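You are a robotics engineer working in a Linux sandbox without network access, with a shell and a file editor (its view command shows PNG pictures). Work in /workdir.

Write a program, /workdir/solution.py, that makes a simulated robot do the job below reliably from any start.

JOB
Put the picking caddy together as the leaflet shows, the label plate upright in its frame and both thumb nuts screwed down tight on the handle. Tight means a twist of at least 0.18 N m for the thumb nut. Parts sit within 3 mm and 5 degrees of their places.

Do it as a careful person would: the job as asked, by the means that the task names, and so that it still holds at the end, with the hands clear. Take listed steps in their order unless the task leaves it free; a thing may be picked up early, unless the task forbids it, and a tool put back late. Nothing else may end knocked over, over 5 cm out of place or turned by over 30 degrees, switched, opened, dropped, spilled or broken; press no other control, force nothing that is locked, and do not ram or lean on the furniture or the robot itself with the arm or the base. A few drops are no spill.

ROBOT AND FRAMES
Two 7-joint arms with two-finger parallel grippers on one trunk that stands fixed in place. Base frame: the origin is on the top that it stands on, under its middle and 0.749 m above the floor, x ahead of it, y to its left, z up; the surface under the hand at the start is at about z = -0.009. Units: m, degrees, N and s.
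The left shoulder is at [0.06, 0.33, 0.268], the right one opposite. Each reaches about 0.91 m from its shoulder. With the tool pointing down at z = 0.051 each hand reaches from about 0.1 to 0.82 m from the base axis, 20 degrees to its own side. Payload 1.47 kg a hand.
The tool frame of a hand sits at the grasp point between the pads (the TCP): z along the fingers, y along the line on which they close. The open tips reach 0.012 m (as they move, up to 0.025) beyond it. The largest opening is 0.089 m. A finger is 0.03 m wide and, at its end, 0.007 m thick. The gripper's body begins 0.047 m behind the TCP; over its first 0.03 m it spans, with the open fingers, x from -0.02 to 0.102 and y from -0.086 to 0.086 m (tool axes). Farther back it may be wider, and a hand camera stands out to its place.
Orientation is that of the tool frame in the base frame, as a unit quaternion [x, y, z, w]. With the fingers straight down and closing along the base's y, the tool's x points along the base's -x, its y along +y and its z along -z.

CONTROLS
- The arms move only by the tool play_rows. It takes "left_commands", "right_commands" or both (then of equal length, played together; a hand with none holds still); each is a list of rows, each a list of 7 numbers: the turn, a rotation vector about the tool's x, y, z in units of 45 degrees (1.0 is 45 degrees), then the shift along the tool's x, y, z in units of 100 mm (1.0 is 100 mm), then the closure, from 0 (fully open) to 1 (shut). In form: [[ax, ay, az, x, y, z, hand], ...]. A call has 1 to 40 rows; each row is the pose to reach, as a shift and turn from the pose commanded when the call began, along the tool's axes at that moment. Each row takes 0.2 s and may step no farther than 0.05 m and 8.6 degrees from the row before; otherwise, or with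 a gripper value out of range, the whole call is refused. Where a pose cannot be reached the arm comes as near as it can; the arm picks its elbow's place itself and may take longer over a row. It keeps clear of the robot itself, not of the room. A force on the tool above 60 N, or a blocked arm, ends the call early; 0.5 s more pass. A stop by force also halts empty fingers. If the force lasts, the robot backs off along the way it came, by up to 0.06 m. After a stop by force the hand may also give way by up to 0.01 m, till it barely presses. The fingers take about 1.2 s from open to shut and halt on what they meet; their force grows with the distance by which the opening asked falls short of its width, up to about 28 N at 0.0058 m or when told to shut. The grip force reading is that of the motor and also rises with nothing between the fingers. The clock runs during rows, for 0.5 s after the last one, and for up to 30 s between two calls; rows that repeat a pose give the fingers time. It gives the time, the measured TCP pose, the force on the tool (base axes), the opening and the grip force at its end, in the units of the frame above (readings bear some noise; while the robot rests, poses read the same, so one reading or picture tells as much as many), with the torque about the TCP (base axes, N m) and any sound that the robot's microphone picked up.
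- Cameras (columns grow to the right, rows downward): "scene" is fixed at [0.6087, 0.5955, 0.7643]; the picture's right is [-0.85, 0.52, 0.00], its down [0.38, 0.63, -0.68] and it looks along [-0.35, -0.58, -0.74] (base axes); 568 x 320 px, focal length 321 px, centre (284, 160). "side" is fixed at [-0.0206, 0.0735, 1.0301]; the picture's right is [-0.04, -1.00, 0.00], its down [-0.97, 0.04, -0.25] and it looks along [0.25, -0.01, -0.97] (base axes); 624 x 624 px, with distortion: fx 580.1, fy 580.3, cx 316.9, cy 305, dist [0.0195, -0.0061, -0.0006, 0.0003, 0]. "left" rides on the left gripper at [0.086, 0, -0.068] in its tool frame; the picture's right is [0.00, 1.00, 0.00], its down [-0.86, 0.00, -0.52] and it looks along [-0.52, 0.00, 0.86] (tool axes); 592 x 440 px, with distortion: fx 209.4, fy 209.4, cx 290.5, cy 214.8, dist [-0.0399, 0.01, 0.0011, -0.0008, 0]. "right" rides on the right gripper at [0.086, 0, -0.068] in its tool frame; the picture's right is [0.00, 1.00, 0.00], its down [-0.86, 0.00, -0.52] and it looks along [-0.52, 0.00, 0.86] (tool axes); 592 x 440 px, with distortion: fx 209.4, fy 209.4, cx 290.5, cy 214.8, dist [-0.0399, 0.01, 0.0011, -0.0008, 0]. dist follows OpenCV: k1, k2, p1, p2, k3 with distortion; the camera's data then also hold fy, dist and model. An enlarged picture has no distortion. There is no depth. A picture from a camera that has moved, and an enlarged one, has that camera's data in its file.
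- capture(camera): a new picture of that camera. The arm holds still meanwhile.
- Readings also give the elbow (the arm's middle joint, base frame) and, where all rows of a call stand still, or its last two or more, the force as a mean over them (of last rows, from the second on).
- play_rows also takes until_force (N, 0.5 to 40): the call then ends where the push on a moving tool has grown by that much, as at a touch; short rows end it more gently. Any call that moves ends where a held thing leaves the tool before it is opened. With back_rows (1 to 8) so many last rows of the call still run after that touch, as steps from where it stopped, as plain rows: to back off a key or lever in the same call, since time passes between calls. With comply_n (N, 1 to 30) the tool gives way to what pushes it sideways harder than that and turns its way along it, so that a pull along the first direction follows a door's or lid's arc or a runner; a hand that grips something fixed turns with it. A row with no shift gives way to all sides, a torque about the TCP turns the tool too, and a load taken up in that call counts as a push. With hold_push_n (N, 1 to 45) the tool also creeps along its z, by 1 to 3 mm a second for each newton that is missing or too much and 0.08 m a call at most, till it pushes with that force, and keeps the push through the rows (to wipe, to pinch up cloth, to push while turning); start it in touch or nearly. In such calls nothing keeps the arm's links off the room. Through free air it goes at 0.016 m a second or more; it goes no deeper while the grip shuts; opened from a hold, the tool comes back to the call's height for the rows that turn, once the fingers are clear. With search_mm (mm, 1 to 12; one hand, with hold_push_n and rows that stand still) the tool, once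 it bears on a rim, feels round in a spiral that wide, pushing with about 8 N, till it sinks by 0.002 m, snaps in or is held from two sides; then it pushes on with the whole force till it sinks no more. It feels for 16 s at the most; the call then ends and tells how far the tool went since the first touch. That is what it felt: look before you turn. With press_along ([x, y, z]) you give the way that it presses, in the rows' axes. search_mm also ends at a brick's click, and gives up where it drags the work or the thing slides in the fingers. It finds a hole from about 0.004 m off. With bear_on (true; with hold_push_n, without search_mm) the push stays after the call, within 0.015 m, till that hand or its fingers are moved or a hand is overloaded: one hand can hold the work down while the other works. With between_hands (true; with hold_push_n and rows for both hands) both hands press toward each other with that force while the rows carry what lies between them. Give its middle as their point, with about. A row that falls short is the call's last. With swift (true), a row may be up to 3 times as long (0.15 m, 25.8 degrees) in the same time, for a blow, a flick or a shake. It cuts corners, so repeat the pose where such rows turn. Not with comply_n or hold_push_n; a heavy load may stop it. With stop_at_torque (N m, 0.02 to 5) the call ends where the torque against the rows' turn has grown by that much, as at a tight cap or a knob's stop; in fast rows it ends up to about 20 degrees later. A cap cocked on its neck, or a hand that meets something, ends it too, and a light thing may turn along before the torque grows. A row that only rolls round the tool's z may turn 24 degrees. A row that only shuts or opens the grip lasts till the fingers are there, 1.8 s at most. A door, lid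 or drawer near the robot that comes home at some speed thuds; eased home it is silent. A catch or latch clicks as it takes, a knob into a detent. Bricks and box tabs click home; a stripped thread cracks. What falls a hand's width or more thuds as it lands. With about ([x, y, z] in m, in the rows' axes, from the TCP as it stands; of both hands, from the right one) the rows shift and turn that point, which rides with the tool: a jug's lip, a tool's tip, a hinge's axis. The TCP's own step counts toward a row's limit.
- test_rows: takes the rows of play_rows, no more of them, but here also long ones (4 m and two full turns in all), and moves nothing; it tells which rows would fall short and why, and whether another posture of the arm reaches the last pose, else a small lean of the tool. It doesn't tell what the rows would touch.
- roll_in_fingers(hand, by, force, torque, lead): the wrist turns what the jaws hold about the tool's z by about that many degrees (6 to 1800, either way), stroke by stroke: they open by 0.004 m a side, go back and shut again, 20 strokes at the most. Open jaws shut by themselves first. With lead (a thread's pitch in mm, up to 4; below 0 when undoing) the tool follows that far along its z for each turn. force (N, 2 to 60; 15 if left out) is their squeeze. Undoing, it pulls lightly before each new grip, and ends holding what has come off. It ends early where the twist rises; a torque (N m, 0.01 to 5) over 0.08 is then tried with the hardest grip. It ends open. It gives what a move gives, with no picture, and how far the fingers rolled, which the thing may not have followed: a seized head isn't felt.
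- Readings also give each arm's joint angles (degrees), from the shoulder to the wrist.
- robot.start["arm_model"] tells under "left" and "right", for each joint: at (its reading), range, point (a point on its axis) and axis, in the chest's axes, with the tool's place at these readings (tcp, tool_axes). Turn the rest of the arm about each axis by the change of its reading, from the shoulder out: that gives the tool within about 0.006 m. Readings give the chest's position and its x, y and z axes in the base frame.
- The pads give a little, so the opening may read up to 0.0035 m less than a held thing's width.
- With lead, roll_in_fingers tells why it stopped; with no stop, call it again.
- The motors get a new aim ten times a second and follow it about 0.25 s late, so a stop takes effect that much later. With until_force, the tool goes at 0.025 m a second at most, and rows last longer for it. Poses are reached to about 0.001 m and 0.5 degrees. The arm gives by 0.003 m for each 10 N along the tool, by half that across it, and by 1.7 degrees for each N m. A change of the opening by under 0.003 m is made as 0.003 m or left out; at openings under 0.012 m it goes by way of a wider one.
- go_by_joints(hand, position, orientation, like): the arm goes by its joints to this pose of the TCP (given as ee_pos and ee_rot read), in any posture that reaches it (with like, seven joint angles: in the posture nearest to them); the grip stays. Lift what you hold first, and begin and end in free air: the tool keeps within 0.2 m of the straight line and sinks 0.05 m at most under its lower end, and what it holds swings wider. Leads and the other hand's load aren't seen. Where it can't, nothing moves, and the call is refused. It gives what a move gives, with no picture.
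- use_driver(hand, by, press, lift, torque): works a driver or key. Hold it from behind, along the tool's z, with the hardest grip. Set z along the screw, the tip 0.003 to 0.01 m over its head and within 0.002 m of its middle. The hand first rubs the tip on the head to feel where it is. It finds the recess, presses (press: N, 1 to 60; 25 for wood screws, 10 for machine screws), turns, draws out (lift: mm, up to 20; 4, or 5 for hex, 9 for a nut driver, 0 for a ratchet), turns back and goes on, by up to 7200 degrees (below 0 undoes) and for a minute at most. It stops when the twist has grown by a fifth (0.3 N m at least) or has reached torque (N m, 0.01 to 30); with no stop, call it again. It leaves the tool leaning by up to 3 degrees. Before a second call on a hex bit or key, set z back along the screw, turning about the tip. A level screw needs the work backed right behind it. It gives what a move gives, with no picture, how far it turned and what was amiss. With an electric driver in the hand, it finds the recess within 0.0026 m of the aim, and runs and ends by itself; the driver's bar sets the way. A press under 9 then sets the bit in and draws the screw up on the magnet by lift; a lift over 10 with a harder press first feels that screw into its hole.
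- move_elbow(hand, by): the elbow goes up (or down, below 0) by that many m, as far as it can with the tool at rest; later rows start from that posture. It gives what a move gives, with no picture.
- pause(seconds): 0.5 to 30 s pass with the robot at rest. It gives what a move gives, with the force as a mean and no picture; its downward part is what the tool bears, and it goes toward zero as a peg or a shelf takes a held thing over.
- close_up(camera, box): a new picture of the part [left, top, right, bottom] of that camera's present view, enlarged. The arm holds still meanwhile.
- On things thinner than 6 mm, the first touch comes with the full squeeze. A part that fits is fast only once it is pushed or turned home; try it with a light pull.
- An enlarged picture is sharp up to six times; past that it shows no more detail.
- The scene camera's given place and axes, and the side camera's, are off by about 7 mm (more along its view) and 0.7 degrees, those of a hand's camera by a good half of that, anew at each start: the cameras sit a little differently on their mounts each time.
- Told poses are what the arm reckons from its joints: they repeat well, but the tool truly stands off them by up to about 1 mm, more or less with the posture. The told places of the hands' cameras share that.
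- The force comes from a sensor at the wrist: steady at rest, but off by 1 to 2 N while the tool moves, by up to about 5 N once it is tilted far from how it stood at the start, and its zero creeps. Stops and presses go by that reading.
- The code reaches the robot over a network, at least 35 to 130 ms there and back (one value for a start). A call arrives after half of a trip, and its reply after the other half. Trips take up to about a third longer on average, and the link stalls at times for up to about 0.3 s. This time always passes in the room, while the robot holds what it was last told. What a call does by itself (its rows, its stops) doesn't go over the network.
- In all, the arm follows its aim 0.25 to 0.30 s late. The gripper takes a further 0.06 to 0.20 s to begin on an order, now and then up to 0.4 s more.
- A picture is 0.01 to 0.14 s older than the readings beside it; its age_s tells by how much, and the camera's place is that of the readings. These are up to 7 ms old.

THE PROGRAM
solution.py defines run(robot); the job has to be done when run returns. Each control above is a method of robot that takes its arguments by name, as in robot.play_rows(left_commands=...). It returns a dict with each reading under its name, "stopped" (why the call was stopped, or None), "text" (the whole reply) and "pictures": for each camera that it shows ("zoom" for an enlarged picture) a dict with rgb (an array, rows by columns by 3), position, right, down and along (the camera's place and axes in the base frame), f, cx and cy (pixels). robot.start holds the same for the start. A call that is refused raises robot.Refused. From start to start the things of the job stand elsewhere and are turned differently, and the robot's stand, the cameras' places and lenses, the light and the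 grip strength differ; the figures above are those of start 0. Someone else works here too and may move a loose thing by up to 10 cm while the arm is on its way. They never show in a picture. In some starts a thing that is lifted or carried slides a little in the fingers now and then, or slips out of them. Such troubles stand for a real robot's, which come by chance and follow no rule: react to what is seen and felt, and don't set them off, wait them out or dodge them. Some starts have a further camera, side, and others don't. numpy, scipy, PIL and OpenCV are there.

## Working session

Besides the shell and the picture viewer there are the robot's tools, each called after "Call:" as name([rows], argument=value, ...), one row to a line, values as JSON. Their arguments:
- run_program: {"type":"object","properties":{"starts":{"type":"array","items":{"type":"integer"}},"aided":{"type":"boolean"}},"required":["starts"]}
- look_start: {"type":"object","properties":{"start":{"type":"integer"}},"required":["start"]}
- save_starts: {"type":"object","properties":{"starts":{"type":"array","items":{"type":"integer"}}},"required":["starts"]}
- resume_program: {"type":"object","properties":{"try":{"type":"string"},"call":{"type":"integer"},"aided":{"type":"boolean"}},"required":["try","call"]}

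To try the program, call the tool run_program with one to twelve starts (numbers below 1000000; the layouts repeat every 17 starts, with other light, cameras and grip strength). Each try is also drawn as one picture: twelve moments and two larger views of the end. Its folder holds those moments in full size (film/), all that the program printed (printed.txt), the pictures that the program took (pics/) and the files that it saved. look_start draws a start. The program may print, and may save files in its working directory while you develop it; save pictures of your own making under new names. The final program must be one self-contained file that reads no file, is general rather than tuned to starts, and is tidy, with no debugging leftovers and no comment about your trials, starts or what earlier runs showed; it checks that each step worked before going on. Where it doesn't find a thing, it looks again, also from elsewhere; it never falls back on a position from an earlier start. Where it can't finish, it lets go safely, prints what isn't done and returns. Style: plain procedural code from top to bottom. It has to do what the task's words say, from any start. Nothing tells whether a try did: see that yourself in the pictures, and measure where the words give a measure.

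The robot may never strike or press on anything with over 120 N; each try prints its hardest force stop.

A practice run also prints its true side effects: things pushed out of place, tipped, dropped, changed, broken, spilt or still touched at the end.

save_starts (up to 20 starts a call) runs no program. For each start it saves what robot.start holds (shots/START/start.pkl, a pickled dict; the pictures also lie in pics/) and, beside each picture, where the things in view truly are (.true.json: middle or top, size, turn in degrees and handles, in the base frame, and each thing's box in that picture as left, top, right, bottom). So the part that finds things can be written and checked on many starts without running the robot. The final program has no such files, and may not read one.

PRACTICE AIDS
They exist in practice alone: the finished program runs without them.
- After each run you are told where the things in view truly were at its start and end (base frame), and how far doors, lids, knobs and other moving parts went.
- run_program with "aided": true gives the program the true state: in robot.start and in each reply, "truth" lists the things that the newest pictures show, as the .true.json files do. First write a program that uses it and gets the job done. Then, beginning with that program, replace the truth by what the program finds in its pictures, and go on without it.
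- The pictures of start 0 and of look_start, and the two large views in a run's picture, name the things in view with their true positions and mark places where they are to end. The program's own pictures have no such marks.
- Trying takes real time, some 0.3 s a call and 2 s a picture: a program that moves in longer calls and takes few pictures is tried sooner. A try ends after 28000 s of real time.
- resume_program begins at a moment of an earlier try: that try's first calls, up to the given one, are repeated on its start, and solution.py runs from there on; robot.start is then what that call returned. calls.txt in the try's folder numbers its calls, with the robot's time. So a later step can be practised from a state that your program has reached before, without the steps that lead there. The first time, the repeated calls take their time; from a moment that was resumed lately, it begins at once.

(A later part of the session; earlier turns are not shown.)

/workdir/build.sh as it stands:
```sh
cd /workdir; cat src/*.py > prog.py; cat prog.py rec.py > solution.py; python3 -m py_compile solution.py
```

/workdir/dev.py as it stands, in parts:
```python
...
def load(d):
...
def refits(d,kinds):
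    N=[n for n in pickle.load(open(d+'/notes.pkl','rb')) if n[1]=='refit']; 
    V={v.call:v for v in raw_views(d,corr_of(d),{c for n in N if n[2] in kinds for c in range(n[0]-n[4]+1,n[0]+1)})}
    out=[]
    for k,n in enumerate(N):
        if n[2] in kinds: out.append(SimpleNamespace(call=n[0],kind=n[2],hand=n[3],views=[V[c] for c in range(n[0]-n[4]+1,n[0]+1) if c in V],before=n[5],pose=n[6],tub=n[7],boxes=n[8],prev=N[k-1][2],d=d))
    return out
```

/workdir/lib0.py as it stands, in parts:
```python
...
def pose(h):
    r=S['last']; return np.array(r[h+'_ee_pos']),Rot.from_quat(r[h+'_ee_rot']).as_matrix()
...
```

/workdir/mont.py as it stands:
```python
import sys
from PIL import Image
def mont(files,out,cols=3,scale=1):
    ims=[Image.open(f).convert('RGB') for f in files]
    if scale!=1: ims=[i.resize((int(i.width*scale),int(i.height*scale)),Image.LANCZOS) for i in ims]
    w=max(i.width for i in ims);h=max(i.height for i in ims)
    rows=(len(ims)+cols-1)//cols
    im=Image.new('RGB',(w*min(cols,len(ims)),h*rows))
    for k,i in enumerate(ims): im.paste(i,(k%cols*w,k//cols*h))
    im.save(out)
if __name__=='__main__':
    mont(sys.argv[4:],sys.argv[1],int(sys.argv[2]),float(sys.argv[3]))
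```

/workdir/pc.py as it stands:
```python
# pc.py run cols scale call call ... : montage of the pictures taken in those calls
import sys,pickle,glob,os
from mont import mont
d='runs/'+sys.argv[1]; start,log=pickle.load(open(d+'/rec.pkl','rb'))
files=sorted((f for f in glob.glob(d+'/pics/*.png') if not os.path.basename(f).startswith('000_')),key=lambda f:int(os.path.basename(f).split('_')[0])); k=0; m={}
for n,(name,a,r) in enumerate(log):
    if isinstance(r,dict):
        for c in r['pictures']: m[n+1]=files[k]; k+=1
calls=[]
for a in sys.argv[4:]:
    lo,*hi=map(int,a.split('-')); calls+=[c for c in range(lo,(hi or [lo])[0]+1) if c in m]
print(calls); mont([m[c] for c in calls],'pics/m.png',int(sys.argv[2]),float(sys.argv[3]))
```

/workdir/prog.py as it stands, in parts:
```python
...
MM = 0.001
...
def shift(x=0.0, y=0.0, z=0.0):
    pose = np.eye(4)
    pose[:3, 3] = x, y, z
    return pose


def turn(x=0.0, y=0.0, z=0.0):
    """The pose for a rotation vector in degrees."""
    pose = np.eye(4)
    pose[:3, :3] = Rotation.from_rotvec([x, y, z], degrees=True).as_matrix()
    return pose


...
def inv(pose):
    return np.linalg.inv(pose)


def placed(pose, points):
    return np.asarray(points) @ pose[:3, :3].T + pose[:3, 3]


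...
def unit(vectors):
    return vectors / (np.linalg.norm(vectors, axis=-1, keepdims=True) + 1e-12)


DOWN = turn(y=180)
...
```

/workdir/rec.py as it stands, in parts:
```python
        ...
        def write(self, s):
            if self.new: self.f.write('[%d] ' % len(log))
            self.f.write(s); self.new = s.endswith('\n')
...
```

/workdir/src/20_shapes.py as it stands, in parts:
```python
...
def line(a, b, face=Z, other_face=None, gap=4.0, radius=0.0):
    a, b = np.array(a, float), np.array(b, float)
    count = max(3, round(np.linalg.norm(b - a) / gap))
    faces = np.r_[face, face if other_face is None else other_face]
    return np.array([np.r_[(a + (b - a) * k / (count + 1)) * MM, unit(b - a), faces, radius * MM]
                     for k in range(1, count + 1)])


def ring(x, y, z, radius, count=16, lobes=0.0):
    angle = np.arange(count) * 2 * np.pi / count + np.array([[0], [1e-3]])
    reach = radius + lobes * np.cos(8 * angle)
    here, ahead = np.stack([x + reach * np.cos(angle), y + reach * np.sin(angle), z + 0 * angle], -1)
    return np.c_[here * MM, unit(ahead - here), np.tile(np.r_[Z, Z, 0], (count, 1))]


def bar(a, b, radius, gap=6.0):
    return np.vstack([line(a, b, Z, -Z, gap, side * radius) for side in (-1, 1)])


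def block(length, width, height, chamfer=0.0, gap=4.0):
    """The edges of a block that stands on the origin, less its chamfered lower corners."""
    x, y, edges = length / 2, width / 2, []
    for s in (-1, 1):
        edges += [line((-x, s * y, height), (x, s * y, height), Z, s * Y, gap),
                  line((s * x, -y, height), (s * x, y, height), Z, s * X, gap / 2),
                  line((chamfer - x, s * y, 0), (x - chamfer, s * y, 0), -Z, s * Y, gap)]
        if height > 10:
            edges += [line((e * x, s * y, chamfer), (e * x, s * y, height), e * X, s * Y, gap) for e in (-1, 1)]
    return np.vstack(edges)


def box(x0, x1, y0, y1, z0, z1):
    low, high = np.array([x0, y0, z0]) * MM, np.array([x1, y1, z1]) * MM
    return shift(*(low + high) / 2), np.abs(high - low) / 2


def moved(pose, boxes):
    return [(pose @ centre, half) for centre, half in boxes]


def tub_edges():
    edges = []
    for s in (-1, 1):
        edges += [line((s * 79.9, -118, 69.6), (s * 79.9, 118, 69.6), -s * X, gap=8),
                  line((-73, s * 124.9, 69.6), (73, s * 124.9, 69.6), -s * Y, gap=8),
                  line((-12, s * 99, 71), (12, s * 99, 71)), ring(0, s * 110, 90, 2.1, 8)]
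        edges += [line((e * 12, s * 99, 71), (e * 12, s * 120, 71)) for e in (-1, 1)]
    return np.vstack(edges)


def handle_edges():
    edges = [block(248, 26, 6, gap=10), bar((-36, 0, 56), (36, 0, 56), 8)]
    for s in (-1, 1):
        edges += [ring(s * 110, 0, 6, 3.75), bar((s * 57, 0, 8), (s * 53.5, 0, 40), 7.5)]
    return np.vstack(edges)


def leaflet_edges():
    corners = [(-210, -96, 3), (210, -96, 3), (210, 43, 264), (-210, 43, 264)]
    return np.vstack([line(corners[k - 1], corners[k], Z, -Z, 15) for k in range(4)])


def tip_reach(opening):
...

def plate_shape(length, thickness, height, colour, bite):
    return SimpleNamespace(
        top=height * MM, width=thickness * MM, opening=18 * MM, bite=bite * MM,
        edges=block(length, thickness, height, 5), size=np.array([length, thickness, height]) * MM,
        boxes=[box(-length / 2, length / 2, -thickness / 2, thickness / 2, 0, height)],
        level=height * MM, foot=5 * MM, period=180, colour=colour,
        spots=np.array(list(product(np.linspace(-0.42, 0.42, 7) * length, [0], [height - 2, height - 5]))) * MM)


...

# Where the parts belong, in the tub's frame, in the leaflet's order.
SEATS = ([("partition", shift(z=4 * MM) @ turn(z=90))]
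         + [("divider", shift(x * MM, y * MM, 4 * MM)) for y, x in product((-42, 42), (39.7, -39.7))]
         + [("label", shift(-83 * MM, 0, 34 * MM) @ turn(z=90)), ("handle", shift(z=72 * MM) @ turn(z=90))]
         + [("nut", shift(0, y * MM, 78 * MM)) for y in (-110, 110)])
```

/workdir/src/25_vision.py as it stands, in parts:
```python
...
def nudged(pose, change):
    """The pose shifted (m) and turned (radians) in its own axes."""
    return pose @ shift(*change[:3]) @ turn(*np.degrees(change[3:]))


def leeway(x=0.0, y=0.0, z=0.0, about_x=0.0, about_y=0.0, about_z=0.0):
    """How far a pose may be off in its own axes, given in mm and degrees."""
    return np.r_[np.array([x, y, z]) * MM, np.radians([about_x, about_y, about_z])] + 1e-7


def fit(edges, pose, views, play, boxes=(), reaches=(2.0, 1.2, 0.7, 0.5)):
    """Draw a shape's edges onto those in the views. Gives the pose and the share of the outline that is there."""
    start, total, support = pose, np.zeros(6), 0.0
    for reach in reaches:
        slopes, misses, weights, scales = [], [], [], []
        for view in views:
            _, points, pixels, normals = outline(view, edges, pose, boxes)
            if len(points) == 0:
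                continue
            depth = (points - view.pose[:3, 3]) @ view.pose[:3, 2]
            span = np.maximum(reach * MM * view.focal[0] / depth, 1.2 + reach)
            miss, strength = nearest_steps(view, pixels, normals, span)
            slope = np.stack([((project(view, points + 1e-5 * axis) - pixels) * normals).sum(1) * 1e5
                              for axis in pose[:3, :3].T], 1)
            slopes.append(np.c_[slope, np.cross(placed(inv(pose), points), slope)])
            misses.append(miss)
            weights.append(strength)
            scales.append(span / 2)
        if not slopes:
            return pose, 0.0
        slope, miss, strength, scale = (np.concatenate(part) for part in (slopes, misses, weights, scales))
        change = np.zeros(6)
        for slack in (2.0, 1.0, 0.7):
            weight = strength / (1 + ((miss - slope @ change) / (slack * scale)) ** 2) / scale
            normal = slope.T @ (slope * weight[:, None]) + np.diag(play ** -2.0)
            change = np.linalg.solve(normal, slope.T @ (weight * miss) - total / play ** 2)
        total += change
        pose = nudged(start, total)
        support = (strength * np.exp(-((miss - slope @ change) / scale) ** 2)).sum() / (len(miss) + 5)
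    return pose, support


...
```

View /workdir/runs/011_start4/film.png

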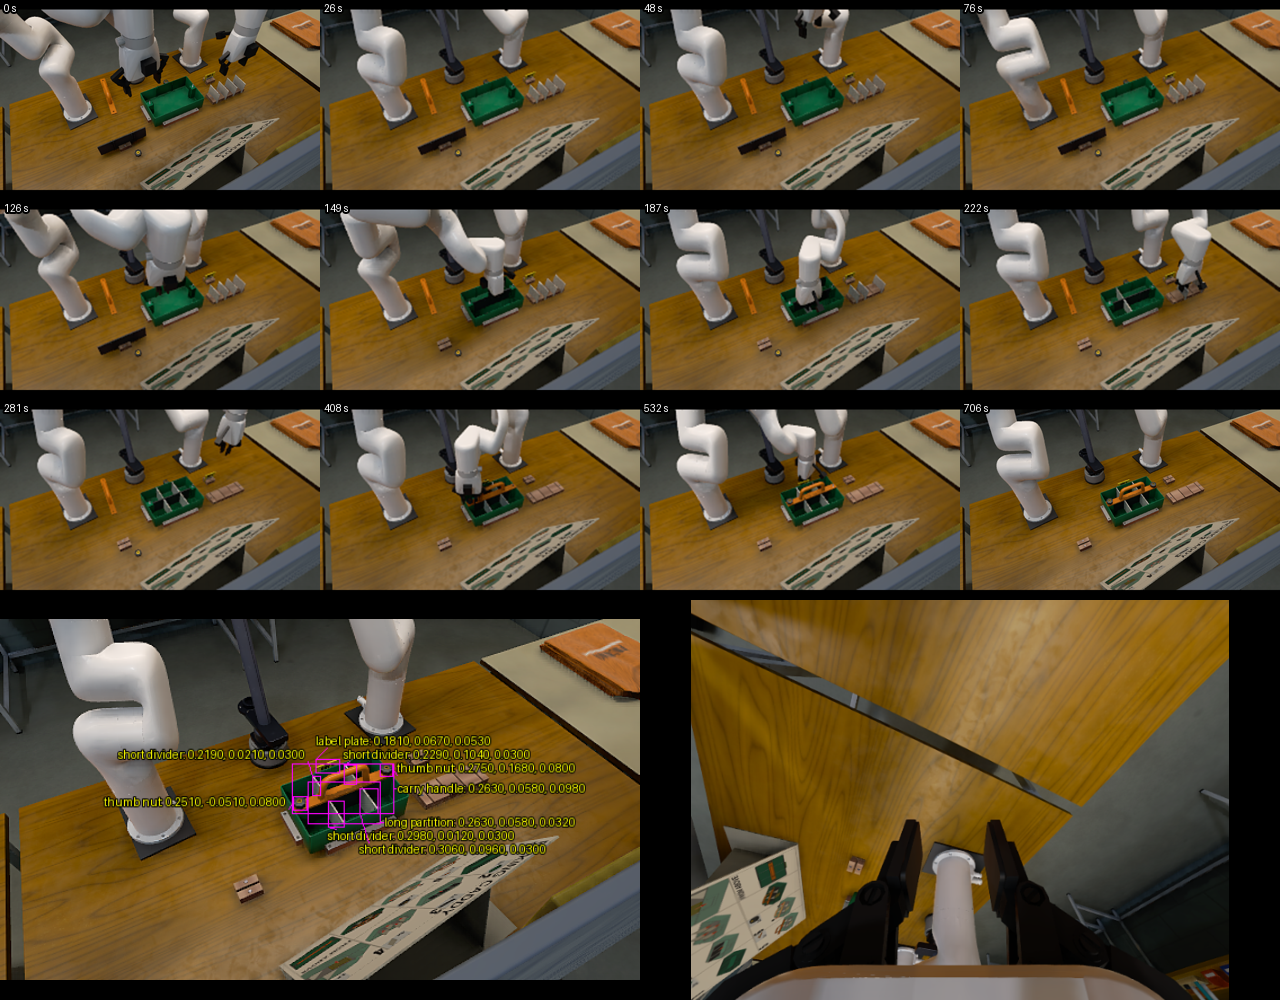

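```bash
cd /workdir && grep -H -E "left the tool|SETBACK|GIVE UP|truth|search" runs/011_*/log.txt runs/009*/log.txt | cut -c1-260 | sed 's/runs\///' ; cat runs/011_start4/printed.txt | tail -30
```

```text
011_start1/log.txt:[55]    play stopped in row 15 (right hand): the held thing left the tool; the commanded pose is now th 5.3 0.1 [0.1, -0.2, -0.3] 0.0 []
011_start1/log.txt:[55] SETBACK partition the arm did not get there [0.2679 0.0929 0.1604]
011_start1/log.txt:[65]   truth [('long partition', [0.279, 0.09, 0.031], -74.0, 75)]
011_start1/log.txt:[65] GIVE UP partition it is nowhere to be seen
011_start1/log.txt:[189] SETBACK nut no hand can take it [0.2683 0.0909 0.1949]
011_start1/log.txt:[192] GIVE UP nut there is no free way
011_start1/log.txt:[253] SETBACK nut no hand can take it [0.2683 0.0909 0.1947]
011_start1/log.txt:[257] GIVE UP nut the arm did not get there
011_start11/log.txt:[55]    play stopped in row 10 (right hand): the held thing left the tool; the commanded pose is now th 130.3 0.3 [0.1, 0.0, 0.4] 0.0 ['heard: thud']
011_start11/log.txt:[55] SETBACK partition the arm did not get there [ 0.3536 -0.122   0.1876]
011_start11/log.txt:[65]   truth [('long partition', [0.415, -0.204, 0.011], -106.0, 90)]
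011_start11/log.txt:[65] GIVE UP partition it is nowhere to be seen
011_start11/log.txt:[248] SETBACK nut it is not where it was [ 0.1334 -0.0216  0.061 ]
011_start11/log.txt:[255] GIVE UP nut there is no free way
011_start2/log.txt:[150]    play stopped in row 22 (left hand): the held thing left the tool; the commanded pose is now the 0.9 0.4 [0.3, 0.5, -0.7] 0.0 []
011_start2/log.txt:[150] SETBACK label the arm did not get there [0.299  0.3636 0.1825]
011_start2/log.txt:[160]   truth [('label plate', [0.304, 0.37, -0.004], -163.0, 90)]
011_start2/log.txt:[160]   search [  -5.  -116.6  -26.7]
011_start2/log.txt:[160] SETBACK label no hand can take it [0.331  0.66   0.3203]
011_start2/log.txt:[170]   truth [('label plate', [0.304, 0.37, -0.004], -163.0, 90)]
011_start2/log.txt:[170] GIVE UP label it is nowhere to be seen
011_start2/log.txt:[197] SETBACK nut it is not where it was [0.486  0.0438 0.0524]
011_start2/log.txt:[207]   truth [('thumb nut', [0.582, 0.057, -0.001], 19.0, 0), ('thumb nut', [0.583, 0.007, -0.001], -76.0, 0)]
011_start2/log.txt:[207]   search [ 90.9 -30.   -0. ]
011_start2/log.txt:[237]    play stopped in row 14 (left hand): the held thing left the tool; the commanded pose is now the 292.2 13.1 [0.0, -0.2, -0.4] 0.0 ['heard: thud']
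011_start2/log.txt:[237] SETBACK nut the arm did not get there [0.5468 0.1802 0.2615]
011_start2/log.txt:[247]   truth [('thumb nut', [0.323, 0.175, 0.077], -124.0, 0), ('thumb nut', [0.571, 0.128, -0.001], -82.0, 0)]
011_start2/log.txt:[247]   search [ 16.8 121.5   0.7]
011_start2/log.txt:[260] SETBACK nut the tub is not in sight [0.3542 0.4062 0.141 ]
011_start2/log.txt:[270]   truth [('thumb nut', [0.323, 0.175, 0.077], -124.0, 0), ('thumb nut', [0.346, 0.394, 0.083], 85.0, 0)]
011_start2/log.txt:[270] GIVE UP nut it is nowhere to be seen
011_start9/log.txt:[195] SETBACK nut it is not where it was [ 0.2982 -0.3142  0.0615]
011_start9/log.txt:[205]   truth [('thumb nut', [0.118, -0.266, 0.004], -7.0, 0), ('thumb nut', [0.251, -0.378, 0.004], 173.0, 0)]
011_start9/log.txt:[205]   search [-70.8 -25.4   0.3]
011_start9/log.txt:[269] SETBACK nut no hand can take it [ 0.1897 -0.6871  0.3199]
011_start9/log.txt:[280]   truth [('thumb nut', [0.118, -0.266, 0.004], -7.0, 0), ('thumb nut', [0.299, -0.184, 0.072], -39.0, 2)]
011_start9/log.txt:[280]   search [ 0.7 -1.5  0. ]
011_start9/log.txt:[311] SETBACK nut no hand can take it [ 0.1907 -0.6863  0.3206]
011_start9/log.txt:[322]   truth [('thumb nut', [0.118, -0.266, 0.004], -7.0, 0), ('thumb nut', [0.299, -0.184, 0.072], -39.0, 2)]
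011_start9/log.txt:[322]   search [-0.1  0.1 -0.2]
011_start9/log.txt:[353] SETBACK nut no hand can take it [ 0.1907 -0.6864  0.3202]
011_start9/log.txt:[364]   truth [('thumb nut', [0.118, -0.266, 0.004], -7.0, 0), ('thumb nut', [0.299, -0.184, 0.072], -39.0, 2)]
011_start9/log.txt:[364]   search [-0.1 -0.2  0.1]
011_start9/log.txt:[395] SETBACK nut no hand can take it [ 0.1895 -0.6868  0.3207]
011_start9/log.txt:[406]   truth [('thumb nut', [0.118, -0.266, 0.004], -7.0, 0), ('thumb nut', [0.299, -0.184, 0.072], -39.0, 2)]
011_start9/log.txt:[406]   search [0.4 0.1 0.5]
009_start2/log.txt:[82]    play stopped in row 5 (left hand): the held thing left the tool; the commanded pose is now the measured one 1.3 0.4 [0.5, 0.5, 0.0] 0.0
009_start2/log.txt:[144]    play stopped in row 5 (left hand): the held thing left the tool; the commanded pose is now the measured one 0.9 0.4 [0.4, 0.8, -0.2] 0.0
[250]   refit nut 1 [-0.27 -0.61  0.46] [ 0.    0.63 -0.88] 0.42 0.92
```

```bash
cd /workdir && python3 -c "
import json
for t in json.load(open('shots/0/pics/000_side.true.json'))['things']: print({k:v for k,v in t.items() if k not in ('box',)})
" | cut -c1-250; grep -n "refit nut\|refit handle" runs/011_start{0,6,11}/log.txt | cut -c1-150; python3 pc.py 011_start4 3 0.75 68 69 91 187 188 207 208 222 172
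```

```text
{'name': 'long partition', 'centre': [0.381, -0.175, 0.029], 'size': [0.196, 0.014, 0.067], 'yaw': -88.0, 'tilt': 0, 'foot_top_z': [-0.004, 0.063]}
{'name': 'short divider', 'centre': [0.314, 0.442, 0.028], 'size': [0.074, 0.003, 0.064], 'yaw': 2.0, 'tilt': 0, 'foot_top_z': [-0.004, 0.06]}
{'name': 'short divider', 'centre': [0.316, 0.392, 0.028], 'size': [0.074, 0.003, 0.064], 'yaw': 2.0, 'tilt': 0, 'foot_top_z': [-0.004, 0.06]}
{'name': 'short divider', 'centre': [0.318, 0.343, 0.028], 'size': [0.074, 0.003, 0.064], 'yaw': 2.0, 'tilt': 0, 'foot_top_z': [-0.004, 0.06]}
{'name': 'short divider', 'centre': [0.321, 0.293, 0.028], 'size': [0.074, 0.003, 0.064], 'yaw': 2.0, 'tilt': 0, 'foot_top_z': [-0.004, 0.06]}
{'name': 'label plate', 'centre': [0.208, 0.343, 0.021], 'size': [0.061, 0.003, 0.05], 'yaw': -88.0, 'tilt': 0, 'foot_top_z': [-0.004, 0.046]}
{'name': 'carry handle', 'centre': [0.149, -0.164, 0.023], 'size': [0.248, 0.026, 0.064], 'yaw': -161.0, 'tilt': 0, 'foot_top_z': [-0.009, 0.055]}
{'name': 'thumb nut', 'centre': [0.281, -0.274, -0.001], 'size': [0.029, 0.029, 0.016], 'yaw': -33.0, 'tilt': 0, 'foot_top_z': [-0.009, 0.007]}
{'name': 'thumb nut', 'centre': [0.516, -0.152, -0.001], 'size': [0.029, 0.029, 0.016], 'yaw': -4.0, 'tilt': 0, 'foot_top_z': [-0.009, 0.007]}
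{'name': 'leaflet', 'centre': [0.565, 0.199, 0.123], 'size': [0.42, 0.193, 0.265], 'yaw': -72.0, 'tilt': 0, 'foot_top_z': [-0.009, 0.256]}
{'name': 'caddy tub', 'centre': [0.265, 0.095, 0.036], 'size': [0.25, 0.168, 0.09], 'yaw': -88.0, 'tilt': 0, 'foot_top_z': [-0.009, 0.081]}
runs/011_start0/log.txt:74:[184]   refit handle 2 [ 1.18 -1.67 -1.06] [ 0.    0.   -0.01] 0.47 0.93
runs/011_start0/log.txt:81:[198]   refit handle 2 [ 0.45 -0.11  8.98] [-0.   -3.06 -0.4 ] 0.48 0.71
runs/011_start0/log.txt:83:[206]   refit nut 1 [ 0.28 -1.8   0.22] [-0.    0.   -0.99] 0.59 0.92
runs/011_start0/log.txt:96:[224]   refit nut 1 [-1.11 -0.59  1.6 ] [ 0.    0.18 -0.89] 0.45 0.92
runs/011_start0/log.txt:98:[227]   refit nut 1 [-0.05 -1.61  0.23] [0.   0.   0.21] 0.56 0.92
runs/011_start0/log.txt:111:[245]   refit nut 1 [0.27 0.45 1.31] [-0.    0.5  -0.06] 0.12 0.0
runs/011_start6/log.txt:83:[184]   refit handle 2 [-0.25 -0.15 -1.1 ] [-0.   -0.    0.07] 0.49 0.93
runs/011_start6/log.txt:90:[199]   refit handle 2 [-0.23 -0.16  1.6 ] [ 0.   -0.32  0.26] 0.57 0.93
runs/011_start6/log.txt:92:[203]   refit nut 1 [ 0.88 -0.29 -0.04] [0.   0.   2.01] 0.59 0.92
runs/011_start6/log.txt:102:[218]   refit nut 1 [-0.75 -1.11 -2.06] [ 0.    0.76 -0.22] 0.11 0.58
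runs/011_start6/log.txt:104:[221]   refit nut 1 [ 1.84  0.68 -0.03] [0.   0.   1.27] 0.61 0.92
runs/011_start6/log.txt:120:[240]   refit nut 1 [-0.37  0.53 -0.04] [ 0.   -1.91  0.09] 0.4 0.92
runs/011_start11/log.txt:99:[229]   refit handle 2 [-3.48  0.17 -0.21] [-0.   -0.   -0.01] 0.38 0.87
runs/011_start11/log.txt:106:[244]   refit handle 2 [-1.43  0.55 15.2 ] [-0.    4.38  0.17] 0.41 0.88
runs/011_start11/log.txt:108:[248]   refit nut 1 [-0.58  0.5   0.11] [ 0.    0.   -0.25] 0.35 0.67
runs/011_start11/log.txt:112:[259]   refit nut 1 [-0.34 -0.14  0.16] [0.   0.   3.74] 0.51 0.92
runs/011_start11/log.txt:122:[273]   refit nut 1 [ 0.08  0.19 -1.59] [-0.    0.24  0.08] 0.13 0.58
[68, 69, 91, 188, 207, 208, 222, 172]
```

View /workdir/pics/m.png

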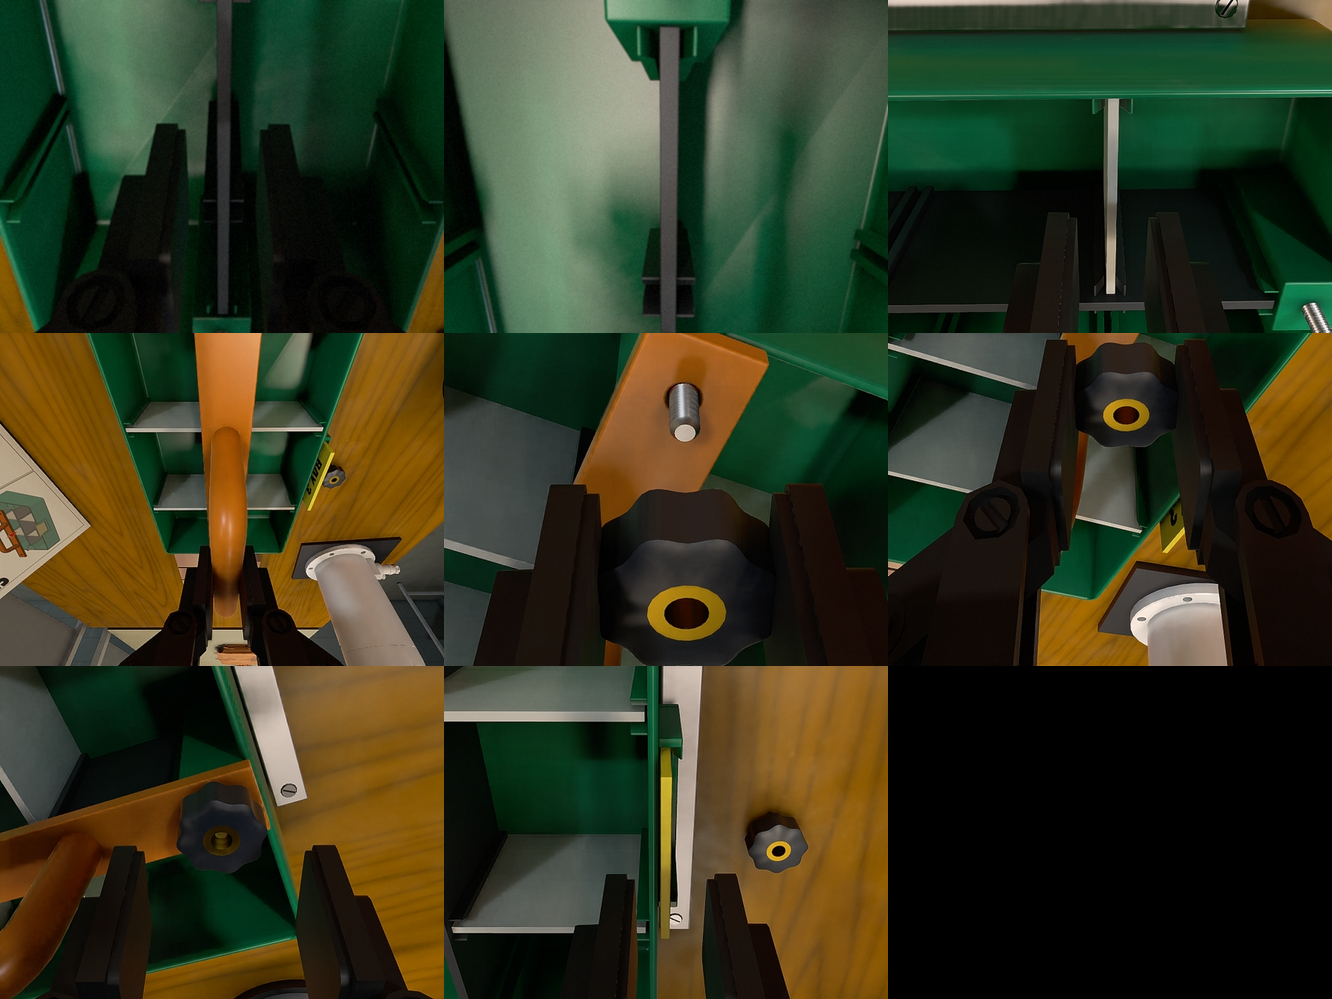

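```bash
cd /workdir && cp -r src src_v1 && python3 - <<'EOF'
import re
s=open('src/20_shapes.py').read()
a=s.index('def block('); b=s.index('def box(')
s=s[:a]+'''def slab(corners, thickness, face, gap=4.0):
    """The edges of a flat piece, whose corners run anticlockwise round the normal of its face."""
    corners, edges = np.array(corners, float), []
    for a, b, side in ((corners[k - 1], corners[k], side) for k in range(len(corners)) for side in (face, -face)):
        edges.append(line(a + side * thickness / 2, b + side * thickness / 2, side, unit(np.cross(b - a, face)), gap))
    return np.vstack(edges)


'''+s[b:]
a=s.index('def tub_edges'); b=s.index('def leaflet_edges')
s=s[:a]+'''def tub_edges():
    edges = []
    for s in (-1, 1):
        edges += [line((s * 79.9, -118, 69.1), (s * 79.9, 118, 69.1), -s * X, gap=8),
                  line((s * 77.1, -118, 69.2), (s * 77.1, 118, 69.2), s * X, gap=8),
                  line((-73, s * 124.9, 69.1), (73, s * 124.9, 69.1), -s * Y, gap=8),
                  line((-12, s * 99.3, 71.5), (12, s * 99.3, 71.5)), ring(0, s * 110, 89.8, 2.0, 12)]
        for e in (-1, 1):
            edges += [line((e * 11.8, s * 99, 71.5), (e * 11.8, s * 120, 71.5)),
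                      line((e * 14, s * 122.2, 69.2), (e * 73, s * 122.2, 69.2), s * Y, gap=8)]
    return np.vstack(edges)


def handle_edges():
    corners = [(-123.8, -12.85, 3), (123.8, -12.85, 3), (123.8, 12.85, 3), (-123.8, 12.85, 3)]
    edges = [slab(corners, 6, Z, 10), bar((-36, 0, 56), (36, 0, 56), 8)]
    for s in (-1, 1):
        edges += [ring(s * 110, 0, 6, 3.75), bar((s * 57, 0, 8), (s * 53.5, 0, 40), 7.5)]
    return np.vstack(edges)


'''+s[b:]
a=s.index('def plate_shape'); b=s.index('# Where the parts belong')
s=s[:a]+'''def hold(anchor, width, gap, bite, cost=0.0):
    """A place for the fingers, which close along the anchor's y and reach the bite beyond it along its z."""
    return SimpleNamespace(anchor=anchor, width=width * MM, opening=(width + gap) * MM, bite=bite * MM, cost=cost)


def plate_shape(length, thickness, height, colour, bite, entry, rib=0):
    x, y, middle, holds = length / 2, thickness / 2, shift(z=height / 2 * MM), []
    corners = [(5 - x, 0, 0), (x - 5, 0, 0), (x, 0, 5), (x, 0, height), (-x, 0, height), (-x, 0, 5)]
    for angle, side in product((0, 90, 180, 270), (0, -1, 1)):
        span, depth = (height, length) if angle % 180 else (length, height)
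        spot = middle @ turn(y=angle) @ shift(side * min(span / 2 - 19, 45) * MM)
        holds.append(hold(spot @ shift(z=depth / 2 * MM) @ DOWN, thickness, 15, 14 if angle else bite, 3 * abs(side)))
        if depth < 78:
            holds.append(hold(spot @ turn(x=90 if angle < 180 else -90), depth, 12, y + rib + 0.7, 1 + abs(side)))
    return SimpleNamespace(
        edges=slab(corners, thickness, -Y), holds=holds, entry=entry * MM, slack=16 * MM,
        boxes=[box(-x, x, -y, y, 0, height)] + [box(s * 38, s * 46, -y - rib, y + rib, 0, height) for s in (-1, 1) if rib],
        level=height * MM, foot=5 * MM, period=180, colour=colour,
        spots=np.array(list(product(np.linspace(-0.42, 0.42, 7) * length, [0], [height - 2, height - 5]))) * MM)


# Level is the height at which a thing is sought and foot that of its stand. Entry is the height over
# its seat at which it meets its guides, and slack the height under which it counts as entered.
SHAPES = {
    "tub": SimpleNamespace(
        edges=tub_edges(), level=70 * MM, foot=0, period=180, colour="green",
        boxes=[box(-80, 80, -125, 125, 0, 2), box(-80, -77, -125, 125, 0, 69), box(77, 80, -125, 125, 0, 69),
               box(-80, 80, -125, -122, 0, 69), box(-80, 80, 122, 125, 0, 69), box(-87, -80, -35, 35, 30, 64),
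               box(-12, 12, -122, -99, 0, 71), box(-12, 12, 99, 122, 0, 71), box(-3, 3, -113, -107, 71, 90),
               box(-3, 3, 107, 113, 71, 90), box(-94, -81, -95, 95, 0, 20), box(81, 94, -95, 95, 0, 20),
               box(-46, 46, -140, -126, 0, 20), box(-46, 46, 126, 140, 0, 20)]
        + [box(s * 73, s * 77, e * 38, e * 46, 0, 66) for s, e in product((-1, 1), (-1, 1))],
        spots=np.array(list(product([-77, 77], range(-110, 111, 44), [62]))
                       + list(product(range(-66, 67, 44), [-122, 122], [62]))) * MM),
    "leaflet": SimpleNamespace(
        edges=leaflet_edges(), level=3 * MM, foot=0, period=360, colour="light",
        boxes=moved(shift(0, -0.096, 0) @ turn(x=62), [box(-210, 210, 0, 300, -4, 3)])
        + [box(-150, 150, -20, 96, 0, 140)],
        spots=np.array([(x, -96 + 139 * k, 3 + 261 * k) for x in range(-200, 201, 80) for k in (0.07, 0.5, 0.97)]) * MM),
    "partition": plate_shape(196, 4, 67, "dark", 24, 67, rib=5),
    "divider": plate_shape(74, 3, 64, "light", 22, 67),
    "label": plate_shape(61, 3, 50, "yellow", 12, 35),
    "handle": SimpleNamespace(
        edges=handle_edges(), level=6 * MM, foot=0, period=180, colour="orange", entry=18 * MM, slack=2.5 * MM,
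        holds=[hold(shift(z=64 * MM) @ DOWN, 16, 20, 22)]
        + [hold(shift(s * 55 * MM, 0, 27 * MM) @ turn(x=e * 90) @ turn(z=90) @ shift(z=-8 * MM), 15, 16, 16, 1)
           for s, e in product((-1, 1), (-1, 1))],
        boxes=[box(-124, 124, -13, 13, 0, 6), box(-56, 56, -8, 8, 48, 64), box(-64, -48, -8, 8, 4, 50),
               box(48, 64, -8, 8, 4, 50)],
        spots=np.array(list(product((-119, -98, -80, 80, 98, 119), (-6, 6), [6])) + [(-25, 0, 56), (25, 0, 56)]) * MM),
    "nut": SimpleNamespace(
        edges=np.vstack([ring(0, 0, 14.5, 13.5, 48, 1.0), ring(0, 0, 15.7, 5.8, 28), ring(0, 0, 15.7, 3.2, 20)]),
        level=15 * MM, foot=0, period=45, colour="dark", entry=12 * MM, slack=9 * MM,
        holds=[hold(shift(z=16 * MM) @ turn(z=yaw) @ DOWN, 27, 13, 13) for yaw in np.arange(22.5, 180, 45)],
        boxes=[box(-13, 13, -13, 13, 0, 14)], spots=ring(0, 0, 15, 9.5, 12)[:, :3]),
}

# The arms' columns and the camera pole.
STAND = [box(15, 105, 285, 375, 0, 300), box(15, 105, -375, -285, 0, 300), box(-45, 45, -45, 45, 0, 70),
         box(-90, 90, -30, 30, 70, 120), box(-20, 20, -20, 20, 120, 900)]

'''+s[b:]
s=s.replace('shift(-83 * MM, 0, 34 * MM)','shift(-82.8 * MM, 0, 34 * MM)')
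open('src/20_shapes.py','w').write(s)

s=open('src/25_vision.py').read()
s=s.replace('''reaches=(2.0, 1.2, 0.7, 0.5)):
    """Draw a shape's edges onto those in the views. Gives the pose and the share of the outline that is there."""
    start, total, support = pose, np.zeros(6), 0.0''','''reaches=(3.0, 2.0, 1.2, 0.7, 0.5), pivot=np.eye(4)):
    """Draw a shape's edges onto those in the views, within a play in the axes of a pivot on the shape.

    Gives the pose and the share of the outline that is there."""
    start, total, support = pose @ pivot, np.zeros(6), 0.0''')
s=s.replace('''                              for axis in pose[:3, :3].T], 1)
            slopes.append(np.c_[slope, np.cross(placed(inv(pose), points), slope)])''','''                              for axis in (pose @ pivot)[:3, :3].T], 1)
            slopes.append(np.c_[slope, np.cross(placed(inv(pose @ pivot), points), slope)])''')
s=s.replace("pose = nudged(start, total)\n","pose = nudged(start, total) @ inv(pivot)\n")
open('src/25_vision.py','w').write(s)
EOF
cat > t10.py <<'EOF'
from dev import *
for s in (0,4,6,9,11,15):
    d='runs/011_start%d'%s; R=refits(d,('tub','nut','handle','label','divider','partition'))
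    z=R[0].tub[2,3]; out={}
    for r in R:
        sh=SHAPES[r.kind]; p=r.before.copy()
        if r.kind=='tub':
            p=R[0].tub; q,sup=fit(sh.edges,p,r.views,leeway(2,2,0,0,0,.5),r.boxes)
            out.setdefault('tub',[]).append('%s:%s%.2f'%(r.prev[:1],((inv(p)@q)[:2,3]*1e3).round(1),sup))
        else:
            q,sup=max((fit(sh.edges,p@turn(z=a),r.views,leeway(3,3,0,0,0,4),r.boxes) for a in ((0,15,30) if r.kind=='nut' else (0,))),key=lambda e:e[1])
            out.setdefault(r.kind,[]).append('%s%.2f'%(((inv(p)@q)[:2,3]*1e3).round(1),sup) if r.kind in('nut','handle') else '%.2f'%sup)
    print(s)
    for k,v in out.items(): print('  ',k,' '.join(v))
EOF
python3 t10.py
```

```text
0
   partition 0.63 0.75
   tub p:[ 0.1 -0.8]0.71 d:[ 1.  -0.5]0.49 d:[ 0.2 -0.1]0.41 d:[ 1.3 -0.4]0.50 d:[-0.1 -0.2]0.42 l:[1.1 0.3]0.59 h:[0.4 0.5]0.57 n:[ 0.  -0.4]0.78 n:[-0.1 -1. ]0.64
   divider 0.25 0.84 0.71 0.85 0.83 0.87 0.68 0.87
   label 0.72 0.84
   handle [ 1.2 -1.7]0.47 [-0.4 -0.6]0.28
   nut [ 0.2 -2.1]0.78 [-1.4  0.7]0.48 [-0.4 -1.5]0.75 [-0.4  0.4]0.12
4
   partition 0.80 0.84
   tub p:[-0.  -0.2]0.53 d:[0.  0.1]0.71 d:[0.  0.1]0.76 d:[0.1 0. ]0.66 d:[0.1 0.3]0.71 l:[ 0.1 -0. ]0.76 h:[0.2 0. ]0.71 n:[0.2 0.1]0.85 n:[-0.2  0.8]0.52
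   divider 0.70 0.80 0.71 0.76 0.69 0.81 0.68 0.76
   label 0.68 0.84
   handle [-0.6  0.2]0.48 [4.6 0.1]0.41
   nut [-0.1  0.2]0.77 [-0.9  0.5]0.65 [ 0.1 -0.4]0.70 [ 0.3 -0.1]0.68
6
   partition 0.52 0.62
   tub p:[0.6 0.1]0.43 d:[1.4 1. ]0.55 d:[ 0.6 -0.5]0.70 d:[ 0.1 -0.2]0.57 d:[ 0.1 -1.2]0.61 l:[-1.3 -0.9]0.36 h:[-0.9 -0.8]0.51 n:[-0.2 -0.2]0.52 n:[0.7 1.9]0.41
   divider 0.71 0.73 0.73 0.81 0.69 0.82 0.77 0.84
   label 0.59 0.63
   handle [-0.4 -0.1]0.48 [ 0.5 -0.2]0.36
   nut [ 0.9 -0.3]0.67 [ 1.6 -1.9]0.17 [1.8 0.7]0.68 [-0.8  0.6]0.72
9
   partition 0.69 0.78
   tub p:[ 0.2 -0.4]0.67 d:[ 0.7 -0.4]0.48 d:[ 0.2 -0.2]0.74 d:[ 0.5 -0.5]0.57 d:[ 0.2 -0.2]0.41 l:[-0.1  0.3]0.60 h:[0.1 0.1]0.62 n:[ 0.3 -0.3]0.64
   divider 0.64 0.74 0.74 0.68 0.85 0.68 0.86 0.80
   label 0.83 0.35
   handle [-0.7  0.2]0.54 [-0.7  0.6]0.38
   nut [-1.   0.3]0.01 [-0.3 -0.2]0.76 [ 1.3 -0.1]0.12
11
   partition 0.86
   divider 0.71 0.77 0.70 0.65 0.77 0.77 0.85 0.53
   tub d:[-0.5 -0. ]0.53 d:[0.1 0.2]0.69 d:[0.4 0.3]0.49 d:[0.3 0.5]0.75 l:[0.2 0.8]0.73 h:[0.4 2.2]0.54 n:[0.6 0.4]0.59
   label 0.80 0.73
   handle [-3.4  0.2]0.42 [-3.3  2.2]0.30
   nut [-0.6  0.6]0.53 [-0.6 -0.1]0.67 [ 0.6 -0.5]0.16
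15
   partition 0.58 0.76
   tub p:[ 0.1 -2. ]0.76 d:[0.5 0.4]0.37 d:[0.6 0. ]0.47 d:[0.4 0.6]0.63 d:[0.7 0.4]0.58 l:[1.2 1. ]0.42 h:[ 1.  -1.2]0.76 n:[ 0.6 -1.6]0.61 n:[0.4 0.6]0.79
   divider 0.87 0.85 0.87 0.85 0.79 0.83 0.85 0.84
   label 0.61 0.47
   handle [-0.9 -0.8]0.53 [-1.8  0.8]0.23
   nut [-2.3  0. ]0.72 [-0.8 -1.1]0.09 [-1.  -0.9]0.72 [-0.5 -2. ]0.74
```

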